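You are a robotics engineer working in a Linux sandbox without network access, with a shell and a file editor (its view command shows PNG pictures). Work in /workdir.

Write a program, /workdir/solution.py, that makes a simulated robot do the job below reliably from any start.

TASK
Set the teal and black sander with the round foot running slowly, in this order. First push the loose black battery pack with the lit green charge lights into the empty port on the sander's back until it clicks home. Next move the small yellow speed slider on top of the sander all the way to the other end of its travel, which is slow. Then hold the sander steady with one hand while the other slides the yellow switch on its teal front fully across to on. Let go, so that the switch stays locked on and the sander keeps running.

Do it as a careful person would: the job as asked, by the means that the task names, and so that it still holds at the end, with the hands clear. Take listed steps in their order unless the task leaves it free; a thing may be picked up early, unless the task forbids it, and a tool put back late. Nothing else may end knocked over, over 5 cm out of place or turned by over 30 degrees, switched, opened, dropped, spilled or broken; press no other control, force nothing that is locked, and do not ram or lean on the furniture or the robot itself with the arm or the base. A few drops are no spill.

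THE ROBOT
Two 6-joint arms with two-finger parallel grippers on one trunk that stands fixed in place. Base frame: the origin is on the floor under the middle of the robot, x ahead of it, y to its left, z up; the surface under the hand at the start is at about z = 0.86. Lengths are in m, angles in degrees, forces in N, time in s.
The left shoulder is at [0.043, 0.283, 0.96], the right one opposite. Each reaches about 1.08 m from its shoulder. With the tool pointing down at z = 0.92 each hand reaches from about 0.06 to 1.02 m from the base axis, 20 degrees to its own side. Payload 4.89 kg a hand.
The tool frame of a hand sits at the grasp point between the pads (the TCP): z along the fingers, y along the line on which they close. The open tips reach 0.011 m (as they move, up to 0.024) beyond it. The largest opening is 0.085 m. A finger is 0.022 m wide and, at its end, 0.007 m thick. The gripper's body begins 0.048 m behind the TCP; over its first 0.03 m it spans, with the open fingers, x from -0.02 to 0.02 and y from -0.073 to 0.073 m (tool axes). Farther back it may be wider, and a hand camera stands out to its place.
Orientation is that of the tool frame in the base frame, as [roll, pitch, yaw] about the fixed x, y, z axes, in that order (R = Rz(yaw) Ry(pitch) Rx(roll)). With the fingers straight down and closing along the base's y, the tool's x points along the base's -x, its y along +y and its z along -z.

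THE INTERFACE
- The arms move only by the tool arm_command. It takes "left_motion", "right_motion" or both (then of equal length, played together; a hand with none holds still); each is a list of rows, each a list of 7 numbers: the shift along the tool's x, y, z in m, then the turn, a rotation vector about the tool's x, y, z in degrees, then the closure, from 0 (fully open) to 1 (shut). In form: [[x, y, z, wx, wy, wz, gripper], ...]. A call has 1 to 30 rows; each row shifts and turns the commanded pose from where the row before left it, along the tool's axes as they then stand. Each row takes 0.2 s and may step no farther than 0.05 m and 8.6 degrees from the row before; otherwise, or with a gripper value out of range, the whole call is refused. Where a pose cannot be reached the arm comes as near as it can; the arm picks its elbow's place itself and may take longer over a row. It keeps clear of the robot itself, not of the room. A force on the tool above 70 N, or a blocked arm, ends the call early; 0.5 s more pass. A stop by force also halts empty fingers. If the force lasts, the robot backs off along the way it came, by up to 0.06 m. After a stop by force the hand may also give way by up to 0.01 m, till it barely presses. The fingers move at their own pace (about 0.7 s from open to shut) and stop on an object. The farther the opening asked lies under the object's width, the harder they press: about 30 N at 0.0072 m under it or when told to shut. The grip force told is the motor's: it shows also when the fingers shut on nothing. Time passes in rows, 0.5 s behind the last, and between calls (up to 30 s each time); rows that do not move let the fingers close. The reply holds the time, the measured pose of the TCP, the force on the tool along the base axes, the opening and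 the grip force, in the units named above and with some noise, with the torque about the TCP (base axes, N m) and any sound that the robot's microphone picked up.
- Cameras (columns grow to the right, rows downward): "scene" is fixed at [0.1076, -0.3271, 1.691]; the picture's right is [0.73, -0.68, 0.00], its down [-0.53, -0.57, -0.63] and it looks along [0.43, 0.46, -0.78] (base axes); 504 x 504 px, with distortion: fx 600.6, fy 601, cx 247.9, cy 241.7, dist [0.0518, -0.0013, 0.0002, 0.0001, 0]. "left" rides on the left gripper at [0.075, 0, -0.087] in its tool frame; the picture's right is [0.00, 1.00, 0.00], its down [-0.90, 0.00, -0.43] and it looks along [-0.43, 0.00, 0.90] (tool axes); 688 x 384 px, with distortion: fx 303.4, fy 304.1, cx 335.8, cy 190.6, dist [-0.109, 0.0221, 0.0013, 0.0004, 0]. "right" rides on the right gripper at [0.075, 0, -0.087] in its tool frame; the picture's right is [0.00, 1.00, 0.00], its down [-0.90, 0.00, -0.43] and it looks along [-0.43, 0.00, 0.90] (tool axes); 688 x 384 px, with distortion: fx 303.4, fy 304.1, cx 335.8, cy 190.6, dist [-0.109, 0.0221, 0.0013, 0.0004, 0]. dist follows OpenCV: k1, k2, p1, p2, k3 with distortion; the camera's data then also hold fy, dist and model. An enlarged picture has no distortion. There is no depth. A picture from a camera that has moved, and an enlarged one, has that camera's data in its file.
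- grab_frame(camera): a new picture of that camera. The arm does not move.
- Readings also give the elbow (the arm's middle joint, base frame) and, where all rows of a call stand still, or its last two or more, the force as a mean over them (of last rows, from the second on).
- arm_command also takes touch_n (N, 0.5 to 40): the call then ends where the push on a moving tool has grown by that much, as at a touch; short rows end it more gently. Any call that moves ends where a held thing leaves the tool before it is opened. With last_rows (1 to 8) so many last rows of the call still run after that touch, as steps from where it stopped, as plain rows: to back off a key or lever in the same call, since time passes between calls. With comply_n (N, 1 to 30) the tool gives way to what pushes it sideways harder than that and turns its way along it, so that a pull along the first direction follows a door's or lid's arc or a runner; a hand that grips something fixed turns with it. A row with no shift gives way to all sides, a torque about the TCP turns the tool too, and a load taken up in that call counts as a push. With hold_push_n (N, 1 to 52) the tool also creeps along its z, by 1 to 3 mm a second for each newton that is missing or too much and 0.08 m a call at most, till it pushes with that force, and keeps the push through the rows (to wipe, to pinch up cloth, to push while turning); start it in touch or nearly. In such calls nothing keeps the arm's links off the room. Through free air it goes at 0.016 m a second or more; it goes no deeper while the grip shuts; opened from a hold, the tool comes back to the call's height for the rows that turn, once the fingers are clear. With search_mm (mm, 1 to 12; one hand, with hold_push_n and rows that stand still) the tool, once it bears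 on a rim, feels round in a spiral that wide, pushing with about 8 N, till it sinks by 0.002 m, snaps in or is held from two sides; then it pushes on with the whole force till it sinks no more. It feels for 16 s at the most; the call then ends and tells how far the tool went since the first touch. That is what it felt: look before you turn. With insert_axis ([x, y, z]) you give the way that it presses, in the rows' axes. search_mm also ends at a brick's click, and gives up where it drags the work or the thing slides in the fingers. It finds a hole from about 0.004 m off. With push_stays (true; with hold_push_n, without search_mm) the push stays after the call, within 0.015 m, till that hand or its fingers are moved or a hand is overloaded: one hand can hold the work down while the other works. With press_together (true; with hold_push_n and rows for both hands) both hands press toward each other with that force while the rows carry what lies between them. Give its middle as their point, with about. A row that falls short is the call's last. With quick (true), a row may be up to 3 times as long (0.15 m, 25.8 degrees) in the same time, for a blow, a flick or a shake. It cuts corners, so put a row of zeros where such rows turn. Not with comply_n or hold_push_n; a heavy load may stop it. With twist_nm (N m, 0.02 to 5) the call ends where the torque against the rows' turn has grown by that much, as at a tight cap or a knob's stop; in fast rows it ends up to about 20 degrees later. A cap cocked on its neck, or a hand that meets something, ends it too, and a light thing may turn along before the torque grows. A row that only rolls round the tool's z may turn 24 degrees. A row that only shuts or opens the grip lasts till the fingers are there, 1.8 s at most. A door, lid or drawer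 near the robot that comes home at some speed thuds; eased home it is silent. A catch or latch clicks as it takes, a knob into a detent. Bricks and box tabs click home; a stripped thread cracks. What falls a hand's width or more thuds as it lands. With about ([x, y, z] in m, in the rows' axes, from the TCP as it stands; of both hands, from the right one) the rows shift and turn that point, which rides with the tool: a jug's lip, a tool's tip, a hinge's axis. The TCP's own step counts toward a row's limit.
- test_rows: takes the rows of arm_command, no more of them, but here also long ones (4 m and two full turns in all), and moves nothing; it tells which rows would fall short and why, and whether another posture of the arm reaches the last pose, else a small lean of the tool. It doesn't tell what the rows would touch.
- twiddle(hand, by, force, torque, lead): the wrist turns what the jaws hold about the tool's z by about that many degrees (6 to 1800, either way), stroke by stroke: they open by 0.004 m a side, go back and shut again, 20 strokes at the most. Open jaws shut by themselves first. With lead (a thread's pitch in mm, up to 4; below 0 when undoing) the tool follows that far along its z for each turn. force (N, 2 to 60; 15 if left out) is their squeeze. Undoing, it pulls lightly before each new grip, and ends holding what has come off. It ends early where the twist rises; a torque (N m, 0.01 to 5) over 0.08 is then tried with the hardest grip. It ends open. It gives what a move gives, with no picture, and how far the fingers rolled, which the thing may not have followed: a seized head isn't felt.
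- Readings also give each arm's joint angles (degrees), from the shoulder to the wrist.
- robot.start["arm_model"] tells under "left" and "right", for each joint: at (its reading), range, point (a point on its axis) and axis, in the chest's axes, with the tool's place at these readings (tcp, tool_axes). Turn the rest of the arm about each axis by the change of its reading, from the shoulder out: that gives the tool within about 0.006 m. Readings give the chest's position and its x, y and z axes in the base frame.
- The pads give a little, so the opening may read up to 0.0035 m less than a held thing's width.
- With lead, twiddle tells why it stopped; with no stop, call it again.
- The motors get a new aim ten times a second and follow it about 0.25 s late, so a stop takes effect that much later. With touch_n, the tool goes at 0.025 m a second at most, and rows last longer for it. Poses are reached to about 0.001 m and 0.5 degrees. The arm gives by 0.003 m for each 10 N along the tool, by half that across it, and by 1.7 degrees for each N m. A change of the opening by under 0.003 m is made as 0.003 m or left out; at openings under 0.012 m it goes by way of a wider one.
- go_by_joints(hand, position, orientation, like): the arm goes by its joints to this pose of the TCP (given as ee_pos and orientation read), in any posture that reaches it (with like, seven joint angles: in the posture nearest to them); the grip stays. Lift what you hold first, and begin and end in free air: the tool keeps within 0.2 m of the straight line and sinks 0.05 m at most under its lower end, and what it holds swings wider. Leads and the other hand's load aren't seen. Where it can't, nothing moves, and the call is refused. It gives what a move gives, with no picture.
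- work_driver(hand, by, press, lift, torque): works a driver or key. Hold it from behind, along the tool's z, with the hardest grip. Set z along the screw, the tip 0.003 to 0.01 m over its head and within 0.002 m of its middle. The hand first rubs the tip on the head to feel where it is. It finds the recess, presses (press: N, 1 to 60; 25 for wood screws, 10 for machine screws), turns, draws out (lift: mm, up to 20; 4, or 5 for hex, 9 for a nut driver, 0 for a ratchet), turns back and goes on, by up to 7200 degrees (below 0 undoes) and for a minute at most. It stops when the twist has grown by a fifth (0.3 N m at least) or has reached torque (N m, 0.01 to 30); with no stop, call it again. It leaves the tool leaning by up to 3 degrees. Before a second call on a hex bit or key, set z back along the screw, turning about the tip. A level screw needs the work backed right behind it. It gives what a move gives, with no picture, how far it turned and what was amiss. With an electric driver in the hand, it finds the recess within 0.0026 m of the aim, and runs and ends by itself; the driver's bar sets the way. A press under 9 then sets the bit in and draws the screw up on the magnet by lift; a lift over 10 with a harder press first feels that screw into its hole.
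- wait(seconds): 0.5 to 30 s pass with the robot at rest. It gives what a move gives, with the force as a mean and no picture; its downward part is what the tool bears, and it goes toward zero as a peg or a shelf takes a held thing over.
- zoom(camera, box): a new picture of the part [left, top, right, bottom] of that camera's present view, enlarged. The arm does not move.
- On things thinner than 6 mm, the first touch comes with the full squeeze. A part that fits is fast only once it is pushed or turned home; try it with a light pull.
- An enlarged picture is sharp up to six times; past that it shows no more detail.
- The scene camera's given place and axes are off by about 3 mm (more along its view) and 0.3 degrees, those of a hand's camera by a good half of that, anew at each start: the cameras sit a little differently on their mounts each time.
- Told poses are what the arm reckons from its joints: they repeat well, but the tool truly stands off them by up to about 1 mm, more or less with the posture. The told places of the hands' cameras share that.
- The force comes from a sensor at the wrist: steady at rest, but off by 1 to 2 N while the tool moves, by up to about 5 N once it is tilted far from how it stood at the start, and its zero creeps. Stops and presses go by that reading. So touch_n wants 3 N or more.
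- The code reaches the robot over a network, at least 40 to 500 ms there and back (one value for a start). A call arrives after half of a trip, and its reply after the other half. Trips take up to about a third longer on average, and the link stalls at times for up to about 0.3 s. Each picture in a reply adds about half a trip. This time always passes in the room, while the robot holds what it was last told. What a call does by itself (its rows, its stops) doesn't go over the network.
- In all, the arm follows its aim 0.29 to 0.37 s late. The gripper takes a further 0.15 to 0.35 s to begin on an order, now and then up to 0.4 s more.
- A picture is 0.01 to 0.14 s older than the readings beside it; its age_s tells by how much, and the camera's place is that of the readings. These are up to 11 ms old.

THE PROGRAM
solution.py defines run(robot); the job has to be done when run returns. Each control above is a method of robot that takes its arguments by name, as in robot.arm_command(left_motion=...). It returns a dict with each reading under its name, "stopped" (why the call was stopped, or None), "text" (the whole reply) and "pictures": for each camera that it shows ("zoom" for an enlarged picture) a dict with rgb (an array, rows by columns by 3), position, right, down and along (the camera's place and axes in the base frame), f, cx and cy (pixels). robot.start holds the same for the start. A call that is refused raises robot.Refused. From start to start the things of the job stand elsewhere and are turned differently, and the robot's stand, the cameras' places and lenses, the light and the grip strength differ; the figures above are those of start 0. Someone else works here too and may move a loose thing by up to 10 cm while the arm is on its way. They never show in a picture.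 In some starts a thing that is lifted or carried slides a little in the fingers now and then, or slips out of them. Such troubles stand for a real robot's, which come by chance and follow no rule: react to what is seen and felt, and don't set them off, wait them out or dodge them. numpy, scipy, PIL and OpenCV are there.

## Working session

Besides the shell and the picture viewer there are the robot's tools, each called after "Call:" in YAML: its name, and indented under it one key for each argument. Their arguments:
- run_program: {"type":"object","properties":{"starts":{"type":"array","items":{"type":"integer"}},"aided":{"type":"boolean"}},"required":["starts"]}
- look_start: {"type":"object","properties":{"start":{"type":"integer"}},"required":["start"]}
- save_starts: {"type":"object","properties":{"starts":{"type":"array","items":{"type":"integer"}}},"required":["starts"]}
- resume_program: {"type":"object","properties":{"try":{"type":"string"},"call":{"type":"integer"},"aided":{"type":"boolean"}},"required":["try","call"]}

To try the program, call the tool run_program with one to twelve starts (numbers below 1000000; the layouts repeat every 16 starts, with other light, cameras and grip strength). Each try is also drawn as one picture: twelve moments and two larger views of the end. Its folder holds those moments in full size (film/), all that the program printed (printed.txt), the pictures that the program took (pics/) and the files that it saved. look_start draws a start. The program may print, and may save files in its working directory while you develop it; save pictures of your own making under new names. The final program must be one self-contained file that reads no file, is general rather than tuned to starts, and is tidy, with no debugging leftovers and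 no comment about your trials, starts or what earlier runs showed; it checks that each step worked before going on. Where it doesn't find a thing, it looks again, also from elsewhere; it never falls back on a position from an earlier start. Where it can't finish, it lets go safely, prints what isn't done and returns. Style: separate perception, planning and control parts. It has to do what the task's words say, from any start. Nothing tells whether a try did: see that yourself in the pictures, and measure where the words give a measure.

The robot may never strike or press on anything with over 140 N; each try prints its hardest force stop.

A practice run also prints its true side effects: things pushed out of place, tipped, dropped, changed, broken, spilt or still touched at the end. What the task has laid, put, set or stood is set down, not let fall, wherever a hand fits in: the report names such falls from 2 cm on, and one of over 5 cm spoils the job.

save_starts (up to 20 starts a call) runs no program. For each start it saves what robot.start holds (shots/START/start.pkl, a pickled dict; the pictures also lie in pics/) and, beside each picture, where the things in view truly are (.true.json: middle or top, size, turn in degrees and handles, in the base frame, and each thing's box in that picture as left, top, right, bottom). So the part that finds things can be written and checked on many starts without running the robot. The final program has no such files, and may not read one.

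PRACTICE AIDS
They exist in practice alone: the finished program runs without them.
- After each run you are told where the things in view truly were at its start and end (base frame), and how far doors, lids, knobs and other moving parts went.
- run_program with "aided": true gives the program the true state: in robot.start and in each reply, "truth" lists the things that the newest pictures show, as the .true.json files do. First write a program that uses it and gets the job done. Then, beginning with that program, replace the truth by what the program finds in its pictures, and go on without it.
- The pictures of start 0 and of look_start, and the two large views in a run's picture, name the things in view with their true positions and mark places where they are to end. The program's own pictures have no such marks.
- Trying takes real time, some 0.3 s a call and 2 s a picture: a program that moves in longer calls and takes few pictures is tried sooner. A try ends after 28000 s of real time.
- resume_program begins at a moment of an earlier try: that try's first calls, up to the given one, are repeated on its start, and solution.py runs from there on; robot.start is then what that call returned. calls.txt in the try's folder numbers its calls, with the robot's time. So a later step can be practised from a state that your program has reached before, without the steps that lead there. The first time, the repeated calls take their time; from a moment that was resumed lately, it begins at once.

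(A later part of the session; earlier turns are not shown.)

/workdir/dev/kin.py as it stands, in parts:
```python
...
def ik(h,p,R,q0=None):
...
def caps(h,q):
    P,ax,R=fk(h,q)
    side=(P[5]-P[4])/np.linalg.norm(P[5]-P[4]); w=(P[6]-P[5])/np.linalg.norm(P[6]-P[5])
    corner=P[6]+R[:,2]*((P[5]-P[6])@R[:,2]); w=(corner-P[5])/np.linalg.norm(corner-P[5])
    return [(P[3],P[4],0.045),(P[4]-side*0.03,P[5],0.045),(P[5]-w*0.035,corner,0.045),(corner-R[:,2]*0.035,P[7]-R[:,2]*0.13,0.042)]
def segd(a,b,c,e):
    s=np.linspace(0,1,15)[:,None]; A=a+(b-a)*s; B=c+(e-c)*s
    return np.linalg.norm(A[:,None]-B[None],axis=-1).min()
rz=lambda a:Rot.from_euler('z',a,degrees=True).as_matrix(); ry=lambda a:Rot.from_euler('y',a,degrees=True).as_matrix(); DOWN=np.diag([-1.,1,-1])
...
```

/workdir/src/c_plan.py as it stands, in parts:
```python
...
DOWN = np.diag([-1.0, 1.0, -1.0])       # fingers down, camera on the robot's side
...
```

View /workdir/runs/017_start6/film.png

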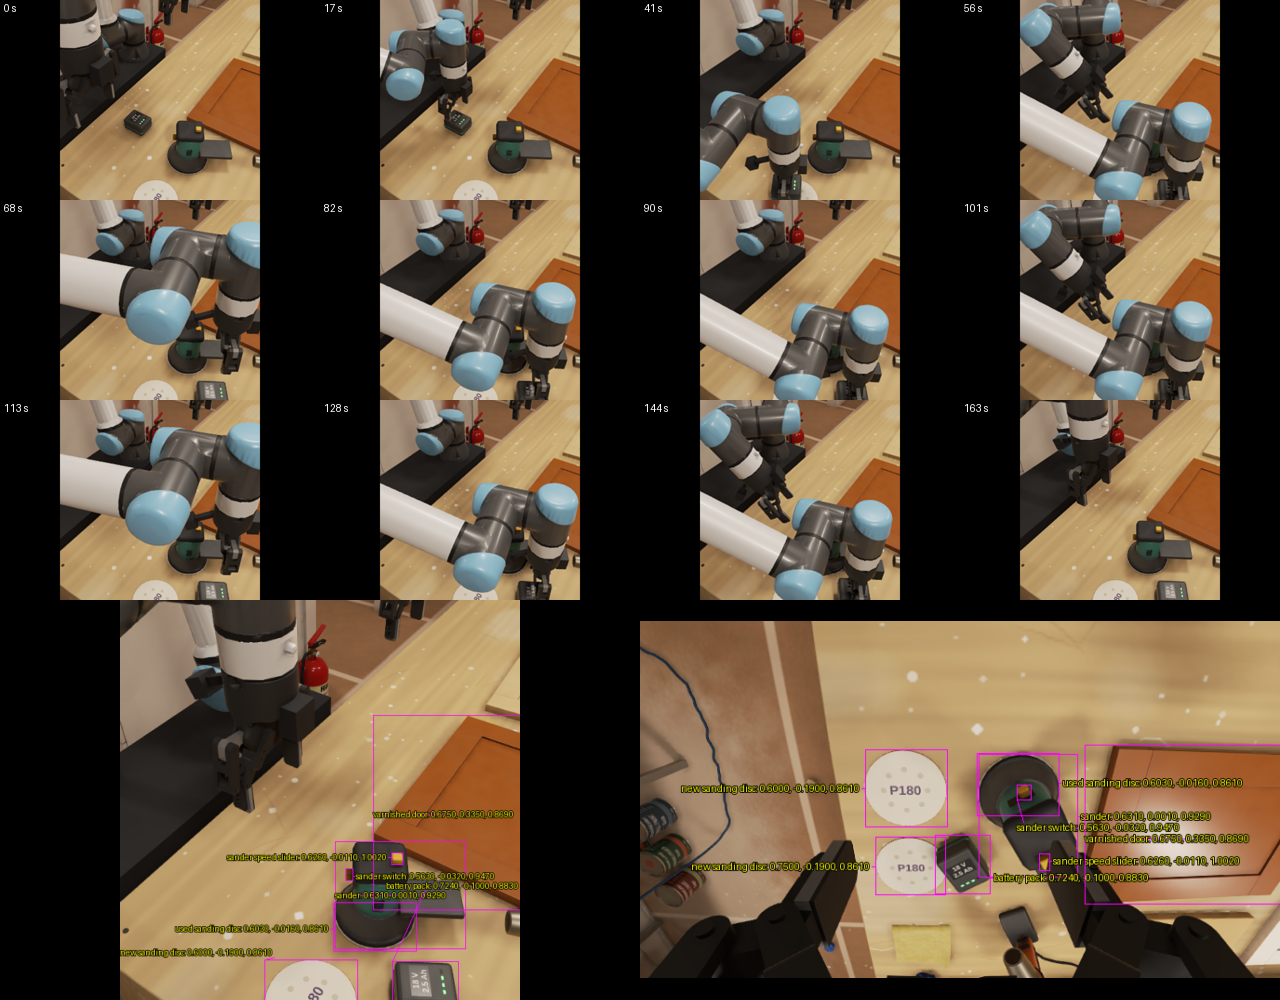

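```bash
cd /workdir; sed -n 20,62p runs/017_start1/printed.txt | cut -c1-210; cat > dev/k2.py <<'E'
from kin import *
def gap(ql,qr):
    cl,cr=caps('left',ql),caps('right',qr)
    g=[(segd(a,b,c,e)-r-s,i,j) for i,(a,b,r) in enumerate(cl) for j,(c,e,s) in enumerate(cr)]
    return min(g)
if __name__=='__main__':
    print(gap([47.9,19.7,0,86.5,114.1,122.2,74.6],[15.1,38.1,0,73.9,111.9,90,-15.8]))
    for foot,psi in (([.603,-.016],31),([.608,.055],20),([.66,.06],35),([.55,-.06],35),([.66,-.06],35),([.6,0],45)):
        S=lambda u,v,z:np.r_[foot,0]+rz(psi)@[u,v,z]
        for tl in (60,70):
            RF=rz(psi)@ry(-tl)@DOWN; ax=RF[:,2]; RD=rz(psi)@DOWN; out=f'{foot} {psi} tilt {tl}'
            for nm,pl,pr in (('stage',S(-.02,0,.984)-.07*ax,S(.06,-.135,.911)),('stage0',S(-.02,0,.984),S(.06,-.135,.911)),('beside',S(-.02,0,.984),S(.087,-.12,.965)),('seat',S(-.02,0,.984),S(.085,0,.94)),('slider',S(-.02,0,.984),S(.022,-.007,1.02)),('top',S(-.02,0,.984)-.08*ax,S(.012,0,.99)),('sw',S(-.0425,0,.945)-.09*ax,S(.012,0,.99))):
                ql,el=ik('left',pl,RF); qr,er=ik('right',pr,RD); g=gap(ql,qr)
                out+=f' | {nm} {g[0]:.3f}({g[1]}{g[2]})'+(' UNREACH' if max(el,er)>1e-3 else '')
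            print(out)
E
cd dev; python3 k2.py
```

```text
        fingertips_seen B [0.4495, 0.3185, 1.1716] yaw 180.00 tilt [-0.1, 0.0] k [0.0, 0.0] (False, False) sup 0.87
        follow S [0.6017, 0.0478, 0.8569] yaw -20.50 tilt [-0.0, -0.0] k [-6.0, 7.1] (False, True) sup 0.82
 14   34.6 seat_battery/carry_to_staging/move               r [0.5932, -0.102, 0.9096] [179.9, 0.4, 159.4] F[-0.8, -0.6, -3.7] o0.0619  
 15   36.5 seat_battery/carry_to_staging/move               r [0.6101, -0.1008, 0.9103] [179.9, 0.4, 159.4] F[-0.7, -0.4, -3.4] o0.0619  
 16   39.4 hold_from_front/line_up/move                     l [0.479, 0.0935, 1.0567] [-179.8, 34.9, 159.8] F[2.2, 0.2, 0.1] o0.0851  
 17  PICTURE left line_up/look_at_sander/view  TRUE  disc [0.603, 0.051, 0.861] 70.0 t180 sander [0.634, 0.039, 0.929] -110.0 t0 pack [0.611, -0.101, 0.901] 69.0 t1 slider 0.014 switch 0.0
        follow S [0.6041, 0.0508, 0.8576] yaw -20.66 tilt [-0.0, -0.0] k [-6.9, 7.3] (True, True) sup 0.85
 18   41.7 hold_from_front/line_up/move                     l [0.5291, 0.0792, 1.0169] [-180.0, 60.1, 158.9] F[1.7, 1.5, 1.3] o0.0851  
 19  PICTURE left line_up/look_at_sander/view  TRUE  disc [0.603, 0.051, 0.861] 70.0 t180 sander [0.634, 0.039, 0.929] -110.0 t0 pack [0.611, -0.101, 0.901] 69.0 t1 slider 0.014 switch 0.0
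        follow S [0.6035, 0.0518, 0.8584] yaw -21.07 tilt [-0.0, -0.0] k [-6.7, 6.8] (True, True) sup 0.70
 20   46.0 hold_from_front/take_hold/move                   l [0.5849, 0.0596, 0.9822] [-180.0, 60.1, 158.9] F[1.4, 1.4, 0.2] o0.0851  
 21   47.9 hold_from_front/take_hold/set_opening            l [0.5846, 0.0592, 0.9822] [-179.9, 59.9, 159.0] F[0.3, 0.7, 0.7] o0.0699  
 22  PICTURE right look_at_held/battery_view/view  TRUE  disc [0.603, 0.051, 0.861] 70.0 t180 sander [0.634, 0.04, 0.929] -110.0 t0 pack [0.611, -0.101, 0.901] 69.0 t1 slider 0.014 switch -0.0
        follow_held B [0.6112, -0.1001, 0.9001] yaw -20.53 tilt [0.3, -0.0] k [0.0, 0.0] (False, False) sup 0.80
 23   51.8 seat_battery/bring_over_seat/move                r [0.6415, -0.0918, 0.9627] [179.7, -0.1, 158.9] F[-0.6, -0.3, -3.9] o0.0619  
 24  PICTURE right seat_battery/bring_over_seat/view  TRUE  disc [0.603, 0.051, 0.861] 70.0 t180 sander [0.634, 0.04, 0.929] -110.0 t0 pack [0.642, -0.092, 0.953] 69.0 t0 slider 0.014 switch 0.0
        follow S [0.604, 0.0523, 0.8581] yaw -20.42 tilt [-0.0, -0.0] k [-6.7, 6.8] (False, False) sup 0.87
 25  PICTURE right look_at_held/battery_view/view  TRUE  disc [0.603, 0.051, 0.861] 70.0 t180 sander [0.634, 0.04, 0.929] -110.0 t0 pack [0.642, -0.092, 0.953] 69.0 t0 slider 0.014 switch 0.0
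        follow_held B [0.6421, -0.0912, 0.9527] yaw -21.03 tilt [-0.2, 0.2] k [0.0, 0.0] (False, False) sup 0.89
 26   58.5 seat_battery/bring_over_seat/move                r [0.6823, 0.0216, 0.9619] [179.7, -0.1, 159.4] F[-0.4, -0.4, -3.6] o0.0619  
 27  PICTURE right look_at_held/battery_view/view  TRUE  disc [0.603, 0.051, 0.861] 69.0 t180 sander [0.634, 0.04, 0.929] -111.0 t0 pack [0.683, 0.021, 0.952] 69.0 t0 slider 0.014 switch 0.0
        follow_held None
While pushing the battery home: the battery is not in the hand
 28   60.7 let_go/put_battery_down/feel                     r [0.6826, 0.0215, 0.9446] [179.7, -0.1, 159.4] F[-0.6, -0.1, -1.6] o0.0619  stopped in row 7 (right hand): the force on the tool changed by as much a
 29   62.5 let_go/withdraw/set_opening                      r [0.6825, 0.0215, 0.9447] [179.7, -0.1, 159.3] F[-0.5, -0.1, 0.1] o0.0851  
 30   65.6 let_go/withdraw/move                             r [0.6822, 0.0213, 1.0791] [179.7, -0.1, 159.3] F[-0.5, -0.5, -0.0] o0.0851  
 31   67.6 let_go/withdraw/set_opening                      l [0.5847, 0.0592, 0.9822] [180.0, 59.9, 158.8] F[1.4, 1.8, 0.5] o0.0851  
 32   69.9 let_go/withdraw/move                             l [0.52, 0.0841, 1.0224] [180.0, 59.9, 158.8] F[1.8, 2.2, 0.2] o0.0851  
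 33   73.8 let_go/move                                      l [0.4493, 0.3202, 1.1698] [180.0, -0.2, 179.7] F[0.1, 0.1, 0.0] o0.0851  
 34   75.1 let_go/set_opening                               l [0.4494, 0.3202, 1.1698] [180.0, -0.1, 179.7] F[0.8, -0.3, -0.1] o0.0851  
 35   78.3 let_go/move                                      r [0.5, -0.1196, 1.1711] [-179.6, 0.1, 179.8] F[-0.4, -0.6, 0.0] o0.0851  
 36   79.6 let_go/set_opening                               r [0.5001, -0.1194, 1.1711] [-179.6, 0.1, 179.9] F[-0.1, -0.3, -0.1] o0.0851  
 37   81.4 survey/move                                      r [0.5393, -0.0496, 1.1696] [179.8, 0.0, -179.7] F[-0.0, -0.0, 0.3] o0.0851  
 38  PICTURE right survey/view  TRUE  disc [0.603, 0.051, 0.861] 69.0 t180 sander [0.634, 0.04, 0.929] -111.0 t0 pack [0.683, 0.021, 0.935] 69.0 t0 slider 0.014 switch 0.0
        find_sander S [0.6028, 0.0504, 0.8593] yaw -20.40 tilt [-0.0, -0.0] k [-6.5, 3.4] (True, False) sup 0.76
        find_battery B [0.6812, 0.0198, 0.9351] yaw -20.42 tilt [0.0, -0.0] k [0.0, 0.0] (False, False) sup 0.87
 39   85.7 hold_from_front/line_up/move                     l [0.4827, 0.0953, 1.0595] [-180.0, 35.2, 159.8] F[1.3, 0.1, 0.5] o0.0851  
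 40  PICTURE left line_up/look_at_sander/view  TRUE  disc [0.603, 0.051, 0.861] 69.0 t180 sander [0.634, 0.04, 0.929] -111.0 t0 pack [0.683, 0.021, 0.935] 69.0 t0 slider 0.014 switch 0.0
        follow S [0.6045, 0.0509, 0.8576] yaw -21.26 tilt [-0.0, -0.0] k [-6.7, 6.9] (True, True) sup 0.83
 41   87.9 hold_from_front/line_up/move                     l [0.5293, 0.0803, 1.0165] [179.8, 60.0, 158.6] F[1.9, 1.3, 1.2] o0.0851  
 42  PICTURE left line_up/look_at_sander/view  TRUE  disc [0.603, 0.051, 0.861] 69.0 t180 sander [0.634, 0.04, 0.929] -111.0 t0 pack [0.683, 0.021, 0.935] 69.0 t0 slider 0.014 switch 0.0
        follow S [0.6037, 0.0523, 0.8583] yaw -20.75 tilt [-0.0, -0.0] k [-6.8, 7.1] (True, True) sup 0.70
 43   92.2 hold_from_front/take_hold/move                   l [0.585, 0.0591, 0.9819] [179.8, 59.9, 159.2] F[2.0, 0.8, 1.2] o0.0851  
(np.float64(0.08572855217263077), 3, 2)
[0.603, -0.016] 31 tilt 60 | stage 0.085(32) | stage0 0.069(32) | beside 0.114(32) | seat 0.069(30) | slider 0.101(33) | top 0.061(12) | sw 0.084(12)
[0.603, -0.016] 31 tilt 70 | stage 0.110(32) | stage0 0.087(32) | beside 0.135(32) | seat 0.093(32) | slider 0.120(33) | top 0.103(12) | sw 0.128(12)
[0.608, 0.055] 20 tilt 60 | stage 0.104(32) | stage0 0.091(32) | beside 0.129(32) | seat 0.072(32) | slider 0.101(33) | top 0.079(32) | sw 0.124(32)
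[0.608, 0.055] 20 tilt 70 | stage 0.126(32) | stage0 0.107(32) | beside 0.148(32) | seat 0.094(32) | slider 0.120(33) | top 0.115(32) | sw 0.162(32)
[0.66, 0.06] 35 tilt 60 | stage 0.078(30) | stage0 0.070(32) | beside 0.092(30) | seat 0.030(30) | slider 0.090(30) | top 0.046(30) | sw 0.074(30)
[0.66, 0.06] 35 tilt 70 | stage 0.098(30) | stage0 0.088(32) | beside 0.110(30) | seat 0.059(30) | slider 0.120(33) | top 0.093(30) | sw 0.127(30)
[0.55, -0.06] 35 tilt 60 | stage 0.081(32) | stage0 0.063(32) | beside 0.111(32) | seat 0.032(12) | slider 0.073(13) | top 0.012(12) | sw 0.035(12)
[0.55, -0.06] 35 tilt 70 | stage 0.104(12) | stage0 0.082(32) | beside 0.132(32) | seat 0.061(12) | slider 0.095(13) | top 0.042(12) | sw 0.070(12)
[0.66, -0.06] 35 tilt 60 | stage 0.043(30) | stage0 0.062(32) | beside 0.074(30) | seat 0.033(30) | slider 0.088(30) | top 0.038(12) | sw 0.065(12)
[0.66, -0.06] 35 tilt 70 | stage 0.082(30) | stage0 0.081(32) | beside 0.107(30) | seat 0.076(30) | slider 0.120(33) | top 0.082(12) | sw 0.110(12)
[0.6, 0] 45 tilt 60 | stage 0.031(30) | stage0 0.060(32) | beside 0.067(30) | seat 0.009(12) | slider 0.059(13) | top -0.012(12) | sw 0.018(12)
[0.6, 0] 45 tilt 70 | stage 0.075(30) | stage0 0.079(32) | beside 0.102(30) | seat 0.035(12) | slider 0.077(13) | top 0.020(12) | sw 0.054(12)
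```

```bash
cd /workdir && cat mk.sh && cat src/a_head.py src/b_percep.py
```

```text
#!/bin/bash
cd /workdir; cat src/a_head.py src/b_percep.py src/c_plan.py src/d_ctrl.py > solution.py
if [ "$1" != final ]; then cat src/z_dev.py >> solution.py; fi
python3 -c "import ast;exec(open('solution.py').read())" && wc -l solution.py
"""Set the sander running slowly: seat its battery, set the speed slider, switch it on.

Perception fits models of the sander and the battery to their outlines in the hand cameras'
pictures, planning turns the fitted poses into hand poses, and control carries the steps out
and checks each one by sound, force and sight.
"""
import itertools
import math
from dataclasses import dataclass, field, replace

import cv2
import numpy as np
from scipy.spatial import ConvexHull
from scipy.spatial.transform import Rotation

HANDS = ("left", "right")
BENCH_Z = 0.86
FULL_OPENING = 0.085


# ======================================================================================
# Geometry
# ======================================================================================

def turn(axis, degrees):
    return Rotation.from_euler(axis, degrees, degrees=True).as_matrix()


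def wrap(degrees):
    return (degrees + 180.0) % 360.0 - 180.0


class Pose:
    """A rigid frame, given by its origin p and its axes R."""

    def __init__(self, p, R=np.eye(3)):
        self.p, self.R = np.array(p, float), np.array(R, float)

    def __matmul__(self, other):
        return Pose(self.at(other.p), self.R @ other.R)

    def at(self, points):
        return self.p + np.asarray(points) @ self.R.T

    def local(self, points):
        return (np.asarray(points) - self.p) @ self.R

    def inverse(self):
        return Pose(-self.p @ self.R, self.R.T)

    def shifted(self, x=0.0, y=0.0, z=0.0):
        """The frame moved along its own axes."""
        return Pose(self.at([x, y, z]), self.R)

    def raised(self, height):
        return Pose(self.p + [0.0, 0.0, height], self.R)

    def gap(self, other):
        """Distance in m and angle in degrees to another frame."""
        angle = Rotation.from_matrix(self.R.T @ other.R).magnitude()
        return float(np.linalg.norm(other.p - self.p)), math.degrees(angle)

    @property
    def yaw(self):
        return math.degrees(math.atan2(self.R[1, 0], self.R[0, 0]))


# ======================================================================================
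# Perception: models
# ======================================================================================

class Solid:
    """A convex part of one colour. A knob moves along its thing's y axis."""

    def __init__(self, colour, points, knob=None):
        hull = ConvexHull(points)
        self.colour, self.knob = colour, knob
        self.corners = points[hull.vertices]
        self.core = 0.8 * self.corners + 0.2 * self.corners.mean(axis=0)
        self.planes = np.unique(hull.equations.round(6), axis=0)

    def reach_of(self, origin, rays):
        """How far each ray runs before it enters the solid; infinite where it misses."""
        slope = rays @ self.planes[:, :3].T
        slope[np.abs(slope) < 1e-9] = 1e-9
        runs = -(self.planes[:, :3] @ origin + self.planes[:, 3]) / slope
        enter = np.where(slope < 0, runs, -np.inf).max(axis=1)
        leave = np.where(slope > 0, runs, np.inf).min(axis=1)
        return np.where((enter < leave) & (leave > 0), enter, np.inf)


def box(centre, size, radius=0.0):
    """Corner points of a box whose edges are rounded by the radius."""
    ways = np.array(list(itertools.product((0.0, 0.5, 1.0), repeat=3))[1:])
    ways /= np.linalg.norm(ways, axis=1, keepdims=True)
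    octant = np.array(size) / 2 - radius + radius * ways
    return np.vstack([octant * signs for signs in itertools.product((-1, 1), repeat=3)]) + centre


def round_part(*rings):
    """Corner points of an upright body of revolution, from (radius, height) pairs."""
    angles = np.linspace(0, 2 * np.pi, 40, endpoint=False)
    return np.vstack([np.c_[r * np.cos(angles), r * np.sin(angles), np.full(40, z)]
                      for r, z in rings])


# The sander's frame: origin on the bench under the foot, x towards its back, z up.
SLIDER, SWITCH = 0, 1
KNOB_PLACES = np.array([[0.022, 0.0, 0.1428], [-0.0422, 0.0, 0.0865]])
KNOB_WIDTH = 0.015
KNOB_TRAVEL = 0.014
CAP_CENTRE = np.array([0.0, 0.0, 0.124])
CAP_SIZE = np.array([0.078, 0.070, 0.0236])
SEAT = Pose([0.085, 0.0, 0.074])
SANDER = [
    Solid("black", round_part((0.0614, 0.002), (0.0614, 0.0116))),
    Solid("black", round_part((0.060, 0.014), (0.038, 0.045))),
    Solid("teal", round_part((0.0358, 0.0446), (0.0358, 0.116))),
    Solid("black", box(CAP_CENTRE, CAP_SIZE, 0.011)),
    Solid("black", box([0.0805, 0.0, 0.0455], [0.0937, 0.0637, 0.011], 0.002)),
    Solid("yellow", box(KNOB_PLACES[SLIDER], [0.0151, 0.0144, 0.0115], 0.0036), SLIDER),
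    Solid("yellow", box(KNOB_PLACES[SWITCH], [0.012, 0.0151, 0.0154], 0.0037), SWITCH),
]

# The battery's frame: origin in its middle, x towards the lights, z up.
BATTERY_SIZE = np.array([0.078, 0.062, 0.044])
LIGHTS = np.array([[0.022, y, 0.0227] for y in (-0.015, -0.005, 0.005)])
BATTERY = [
    Solid("black", box([0.0, 0.0, 0.0], BATTERY_SIZE, 0.0076)),
    Solid("teal", box([0.0, 0.0, -0.0072], [0.0788, 0.0635, 0.0046], 0.0023)),
    *[Solid("green", box(light, [0.0032, 0.0052, 0.0006])) for light in LIGHTS],
]


def fingertip(side):
    """The pad of a wide-open finger in the tool's frame, and the link behind it."""
    face = box([0.0, 0.0, -0.0184], [0.0218, 0.01, 0.06], 0.0048)[:, ::2]
    pad = [(x, side * y, max(z, -0.0257)) for x, z in face for y in (0.0427, 0.0492)]
    return [Solid("black", np.array(pad)),
            Solid("hidden", box([0.0, side * 0.053, -0.018], [0.017, 0.008, 0.054])),
            Solid("hidden", box([0.0, side * 0.058, -0.045], [0.038, 0.030, 0.030]))]


FINGERTIPS = fingertip(-1) + fingertip(1)


@dataclass
class Thing:
    """A model at a pose, with its knobs' places and how well the pictures bear it out."""
    solids: list
    pose: Pose
    knobs: np.ndarray = field(default_factory=lambda: np.zeros(2))
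    support: float = 0.0
    knobs_seen: tuple = (False, False)

    def parts(self):
        return [(solid, self.pose if solid.knob is None
                 else self.pose.shifted(y=self.knobs[solid.knob])) for solid in self.solids]


def gripper_at(pose, opening):
    """The parts of a gripper that may hide something."""
    tip = 0.026 - 0.013 * (opening / FULL_OPENING) ** 2
    shapes = [np.vstack([box([0.0, 0.0, -0.06], [0.036, 0.08, 0.034]),
                         box([0.0, 0.0, -0.19], [0.076, 0.08, 0.20])])]
    for side in (-1, 1):
        pad = box([0.0, side * (opening / 2 + 0.0075), tip - 0.021], [0.024, 0.016, 0.040])
        joint = box([0.0, side * (opening / 2 + 0.018), tip - 0.050], [0.038, 0.030, 0.022])
        root = box([0.0, side * 0.042, -0.080], [0.040, 0.066, 0.030])
        shapes += [pad, np.vstack([joint, root])]
    return Thing([Solid("hidden", shape) for shape in shapes], pose)


# ======================================================================================
# Perception: pictures and outline fitting
# ======================================================================================

# Weights on red, green and blue whose sum rises from the first colour to the second.
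CONTRASTS = {
    ("black", "bench"): (1.0, 0.0, -0.5), ("teal", "bench"): (1.0, 0.0, -0.5),
    ("black", "teal"): (-1.5, 1.5, 0.0), ("black", "green"): (0.0, 0.6, 0.0),
    ("black", "yellow"): (0.7, 0.0, -0.7), ("teal", "yellow"): (0.7, 0.0, -0.7),
    ("yellow", "bench"): (-0.4, 0.0, 1.0),
}
CONTRASTS.update({(b, a): tuple(-w for w in weights) for (a, b), weights in CONTRASTS.items()})


class View:
    """A picture with its camera, and the other things that are known to stand in it."""

    def __init__(self, picture, others=()):
        rgb = np.asarray(picture["rgb"], np.float32)
        self.rgb = rgb / max(float(np.percentile(rgb[..., 0], 80)), 30.0)
        axes = np.array([picture["right"], picture["down"], picture["along"]], float).T
        self.camera = Pose(picture["position"], axes)
        self.focal = np.array([picture["f"], picture.get("fy", picture["f"])], float)
        self.centre = np.array([picture["cx"], picture["cy"]], float)
        self.lens = np.array(picture.get("dist", np.zeros(5)), float)
        self.size = np.array(rgb.shape[1::-1])
        self.others = list(others)

    def pixels(self, points):
        seen = self.camera.local(points)
        depth = np.maximum(seen[..., 2], 1e-3)
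        x, y = np.clip(seen[..., 0] / depth, -2, 2), np.clip(seen[..., 1] / depth, -2, 2)
        k1, k2, p1, p2, k3 = self.lens
        r = x * x + y * y
        gain = 1 + r * (k1 + r * (k2 + r * k3))
        bent = np.stack([x * gain + 2 * p1 * x * y + p2 * (r + 2 * x * x),
                         y * gain + 2 * p2 * x * y + p1 * (r + 2 * y * y)], axis=-1)
        return bent * self.focal + self.centre

    def rays(self, pixels):
        flat = ((np.asarray(pixels, float) - self.centre) / self.focal).reshape(-1, 1, 2)
        flat = cv2.undistortPoints(flat, np.eye(3), self.lens).reshape(-1, 2)
        return np.c_[flat, np.ones(len(flat))] @ self.camera.R.T

    def on_level(self, pixel, height):
        ray = self.rays(pixel)[0]
        return self.camera.p + ray * (height - self.camera.p[2]) / min(ray[2], -1e-3)

    def holds(self, pixels, margin=4):
        return np.all((pixels > margin) & (pixels < self.size - 1 - margin), axis=-1)

    def colours(self, pixels):
        return cv2.remap(self.rgb, pixels.astype(np.float32), None, cv2.INTER_LINEAR,
                         borderMode=cv2.BORDER_REPLICATE)

    def nearest_part(self, parts, pixels):
        """For each pixel the number of the part that it shows, or -1."""
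        rays = self.rays(pixels)
        runs = np.array([solid.reach_of(pose.local(self.camera.p), rays @ pose.R)
                         for solid, pose in parts])
        return np.where(np.isfinite(runs.min(axis=0)), runs.argmin(axis=0), -1)


def outline(view, corners):
    """Evenly spaced points on a convex part's outline, and the outward normals in the picture."""
    seen = view.camera.local(corners)
    seen = seen[seen[:, 2] > 0.008]
    if len(seen) < 4:
        return np.zeros((0, 3)), np.zeros((0, 2))
    flat = np.c_[seen[:, :2], np.ones(len(seen))] / seen[:, 2:]
    ring = cv2.convexHull(flat[:, :2].astype(np.float32) * 1000, returnPoints=False).ravel()
    ring = flat[np.r_[ring, ring[0]]]
    run = np.r_[0, np.cumsum(np.linalg.norm(np.diff(ring[:, :2], axis=0), axis=1))]
    length = run[-1] * view.focal[0]
    stations = np.linspace(0, run[-1], int(np.clip(length / 4, 12, 2.5 * length ** 0.5 + 60)), False)

    def points_at(places):
        x, y, nearness = (np.interp(places, run, column, period=run[-1]) for column in ring.T)
        return view.camera.at(np.c_[x, y, np.ones(len(x))] / nearness[:, None])

    half_pixel = 0.5 / view.focal[0]
    along = view.pixels(points_at(stations + half_pixel)) - view.pixels(points_at(stations - half_pixel))
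    normals = np.c_[along[:, 1], -along[:, 0]]
    return points_at(stations), normals / (np.linalg.norm(normals, axis=1, keepdims=True) + 1e-9)


def visible_edges(view, thing):
    """The outline points that should show as an edge: points, normals, contrasts and knobs."""
    own = thing.parts()
    parts = own + [part for other in view.others for part in other.parts()]
    outlines = [outline(view, pose.at(solid.corners)) for solid, pose in own]
    owner = np.concatenate([np.full(len(points), n) for n, (points, _) in enumerate(outlines)])
    points, normals = (np.vstack(column) for column in zip(*outlines))
    pixels = view.pixels(points)
    keep = view.holds(pixels)
    owner, points, normals, pixels = owner[keep], points[keep], normals[keep], pixels[keep]
    if not len(points):
        return points, normals, np.zeros((0, 3)), owner
    inside = view.nearest_part(parts, pixels - 0.7 * normals)
    outside = view.nearest_part(parts, pixels + 2.5 * normals)
    colours = [solid.colour for solid, _ in parts] + ["bench"]
    contrasts = np.array([CONTRASTS.get((colours[a], colours[b]), (0, 0, 0))
                          for a, b in zip(inside, outside)])
    keep = (inside == owner) & contrasts.any(axis=1)
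    knobs = np.array([-1 if solid.knob is None else solid.knob for solid, _ in own])[owner]
    return points[keep], normals[keep], contrasts[keep], knobs[keep]


def measure_edges(view, thing, reach):
    """Look for each expected edge within about `reach` metres of it.

    Gives how each edge would move with the thing's eight freedoms, how far off it was found
    (both in pixels), whether it is a clear edge, and the knob that it belongs to.
    """
    points, normals, contrasts, knobs = visible_edges(view, thing)
    if not len(points):
        return np.zeros((0, 8)), np.zeros(0), np.zeros(0, bool), knobs
    pixels = view.pixels(points)
    window = np.clip(reach * view.focal[0] / view.camera.local(points)[:, 2], 2.0, 30.0)
    offsets = np.arange(-44.0, 45.0)
    samples = view.colours(pixels[:, None] + offsets[:, None] * normals[:, None])
    profile = np.einsum("nkc,nc->nk", samples, contrasts)
    rise = cv2.filter2D(profile, -1, np.array([[-0.5, -1.0, 0.0, 1.0, 0.5]]) / 1.5)
    peaks = (rise[:, 1:-1] >= rise[:, :-2]) & (rise[:, 1:-1] > rise[:, 2:])
    merit = rise[:, 1:-1] * peaks * np.exp(-0.5 * (offsets[1:-1] / window[:, None]) ** 2)
    best, rows = merit.argmax(axis=1) + 1, np.arange(len(points))
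    before, peak, after = (rise[rows, best + k] for k in (-1, 0, 1))
    gaps = offsets[best] + 0.5 * (before - after) / np.minimum(before - 2 * peak + after, -1e-6)
    clear = (peak > 0.06) & (np.abs(gaps) < 2.5 * window)

    axes = thing.pose.R.T
    motions = [np.tile(axis, (len(points), 1)) for axis in axes]
    motions += [np.cross(axis, points - thing.pose.p) for axis in axes]
    motions += [np.outer(knobs == knob, axes[1]) for knob in (SLIDER, SWITCH)]
    rates = [((view.pixels(points + 1e-5 * motion) - pixels) * normals).sum(axis=1) / 1e-5
             for motion in motions]
    return np.array(rates).T, gaps, clear, knobs


def fit(thing, views, spread, reaches):
    """Move the thing till its outline lies on the pictures' edges.

    `spread` tells how far each freedom (shifts and turns in the thing's own axes, then the two
    knobs) is likely to be off; zero keeps it fixed.
    """
    stiffness = 1 / np.maximum(np.array(spread, float), 1e-7) ** 2
    moved = np.zeros(8)
    for reach in reaches:
        measured = [measure_edges(view, thing, reach) for view in views]
        rates, gaps, clear, knobs = (np.concatenate(column) for column in zip(*measured))
        if clear.sum() < 20:
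            return replace(thing, support=0.0, knobs_seen=(False, False))
        step = np.zeros(8)
        for round_number in range(8):
            misses = gaps - rates @ step
            scale = max(1.0, 2.5 * np.median(np.abs(misses[clear]))) * max(1, 3 - round_number)
            weights = clear / (1 + (misses / scale) ** 2) ** 2 / scale ** 2 / 4
            step = np.linalg.solve((rates.T * weights) @ rates + np.diag(stiffness),
                                   (rates.T * weights) @ gaps - stiffness * moved)
        moved += step
        change = Pose(step[:3], Rotation.from_rotvec(step[3:6]).as_matrix())
        thing = replace(thing, pose=thing.pose @ change, knobs=thing.knobs + step[6:])
    tolerance = np.maximum(1.5, 0.0007 * np.linalg.norm(rates[:, :3], axis=1))
    matched = clear & (np.abs(gaps - rates @ step) < tolerance)
    sideways = np.abs(rates[:, 6:]) > 0.5 * np.linalg.norm(rates[:, :3], axis=1, keepdims=True)
    knobs_seen = tuple(bool(matched[edges].sum() >= max(3, 0.5 * edges.sum())) for edges in sideways.T)
    return replace(thing, support=float(matched.sum() / (len(matched) + 10)), knobs_seen=knobs_seen)


# ======================================================================================
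# Perception: finding and following the things
# ======================================================================================

GOOD_SUPPORT = 0.5
WORK_AREA = np.array([[0.15, -0.40], [0.90, 0.40]])
ON_BENCH = (0.02, 0.02, 0.005, 0.0, 0.0, 0.3)
REACHES = (0.016, 0.012, 0.008, 0.005, 0.003, 0.002, 0.001, 0.001)


def blobs(view, mask, height, smallest, largest):
    """Where on a level the mask's patches lie, if their area (m²) fits and they are in reach."""
    count, _, stats, centres = cv2.connectedComponentsWithStats(mask.astype(np.uint8))
    places = []
    for area, centre in zip(stats[1:count, cv2.CC_STAT_AREA], centres[1:count]):
        place = view.on_level(centre, height)
        area = area * (view.camera.local(place)[2] / view.focal[0]) ** 2
        if smallest < area < largest and np.all((WORK_AREA[0] < place[:2]) & (place[:2] < WORK_AREA[1])):
            places.append(place)
    return places


def is_yellow(rgb):
    red, green, blue = np.moveaxis(rgb, -1, 0)
    return (red > 0.25) & (green > 0.58 * red) & (blue < 0.52 * green)


def is_lit_green(rgb):
    red, green, blue = np.moveaxis(rgb, -1, 0)
    return (green > 0.7) & (green > red + 0.05) & (green > blue + 0.05)


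def likeliest(view, guesses, count):
    """The guesses, all of one model, that cover the most of what is darker than the bench."""
    body = np.vstack([solid.core for solid in guesses[0].solids if solid.colour == "black"])
    pixels = view.pixels(np.array([guess.pose.at(body) for guess in guesses]))
    dark = view.colours(pixels) @ CONTRASTS["black", "bench"] < 0.3
    shares = (dark & view.holds(pixels)).mean(axis=1)
    return [guesses[n] for n in np.argsort(-shares)[:count]]


def best_fit(guesses, views, spread):
    fits = [fit(guess, views, spread, REACHES) for guess in guesses]
    return max((thing for thing in fits if thing.support >= GOOD_SUPPORT),
               key=lambda thing: thing.support, default=None)


def find_sander(view):
    """Try every yellow spot as the speed slider, with the sander turned every way."""
    guesses = []
    for spot in blobs(view, is_yellow(view.rgb), BENCH_Z + KNOB_PLACES[SLIDER][2], 5e-5, 8e-4):
        turned = [Pose(spot, turn("z", yaw)).shifted(*-KNOB_PLACES[SLIDER]) for yaw in range(0, 360, 10)]
        guesses += likeliest(view, [Thing(SANDER, pose) for pose in turned], 4)
    return best_fit(guesses, [view], ON_BENCH + (0.007, 0.007))


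def find_battery(view, sander):
    """Try every lit green spot as a charge light of a battery on the bench or on the port."""
    lit = cv2.dilate(is_lit_green(view.rgb).astype(np.uint8), np.ones((5, 5)))
    guesses = []
    for level in (BATTERY_SIZE[2] / 2, SEAT.p[2]):
        for spot in blobs(view, lit, BENCH_Z + level + LIGHTS[1][2], 5e-6, 1e-3):
            if level < SEAT.p[2] or np.linalg.norm(spot - sander.pose.at(SEAT.p)) < 0.07:
                turned = [Pose(spot, turn("z", yaw)).shifted(*-LIGHTS[1]) for yaw in range(0, 360, 15)]
                guesses += likeliest(view, [Thing(BATTERY, pose) for pose in turned], 3)
    return best_fit(guesses, [view], ON_BENCH + (0.0, 0.0))


def with_knobs_placed(sander, view):
    """Put each knob where, along its slot, it covers the most yellow."""
    knobs = sander.knobs.copy()
    places = np.linspace(-KNOB_TRAVEL / 2, KNOB_TRAVEL / 2, 8)
    for solid in sander.solids:
        if solid.knob is not None:
            pixels = view.pixels(np.array([sander.pose.shifted(y=y).at(solid.core) for y in places]))
            shares = (is_yellow(view.colours(pixels)) & view.holds(pixels)).mean(axis=1)
            if shares.max() > 0.5:
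                knobs[solid.knob] = places[shares > shares.max() - 0.02].mean()
    return replace(sander, knobs=knobs)


def follow(thing, views):
    """Measure anew a standing thing that is about where it was; None if it is not there."""
    spread = (0.005, 0.005, 0.003, 0.0, 0.0, 0.1, 0.005, 0.005)
    thing = with_knobs_placed(fit(thing, views, spread, REACHES[2:6]), views[-1])
    thing = fit(thing, views, spread, REACHES[4:])
    return thing if thing.support >= GOOD_SUPPORT else None


def fingertips_seen(view, tool):
    """Where the camera sees its own open fingertips. How far that is off is its mount's error."""
    return fit(Thing(FINGERTIPS, tool), [view], (0.003, 0.003, 0.003, 0, 0, 0, 0, 0), REACHES[3:])


def follow_held(battery, view):
    """Measure the battery between the pads, where it can slide and pitch."""
    battery = fit(battery, [view], (0.005, 0.003, 0.005, 0.003, 0.1, 0.01, 0.0, 0.0), REACHES[2:])
    return battery if battery.support >= GOOD_SUPPORT else None
```

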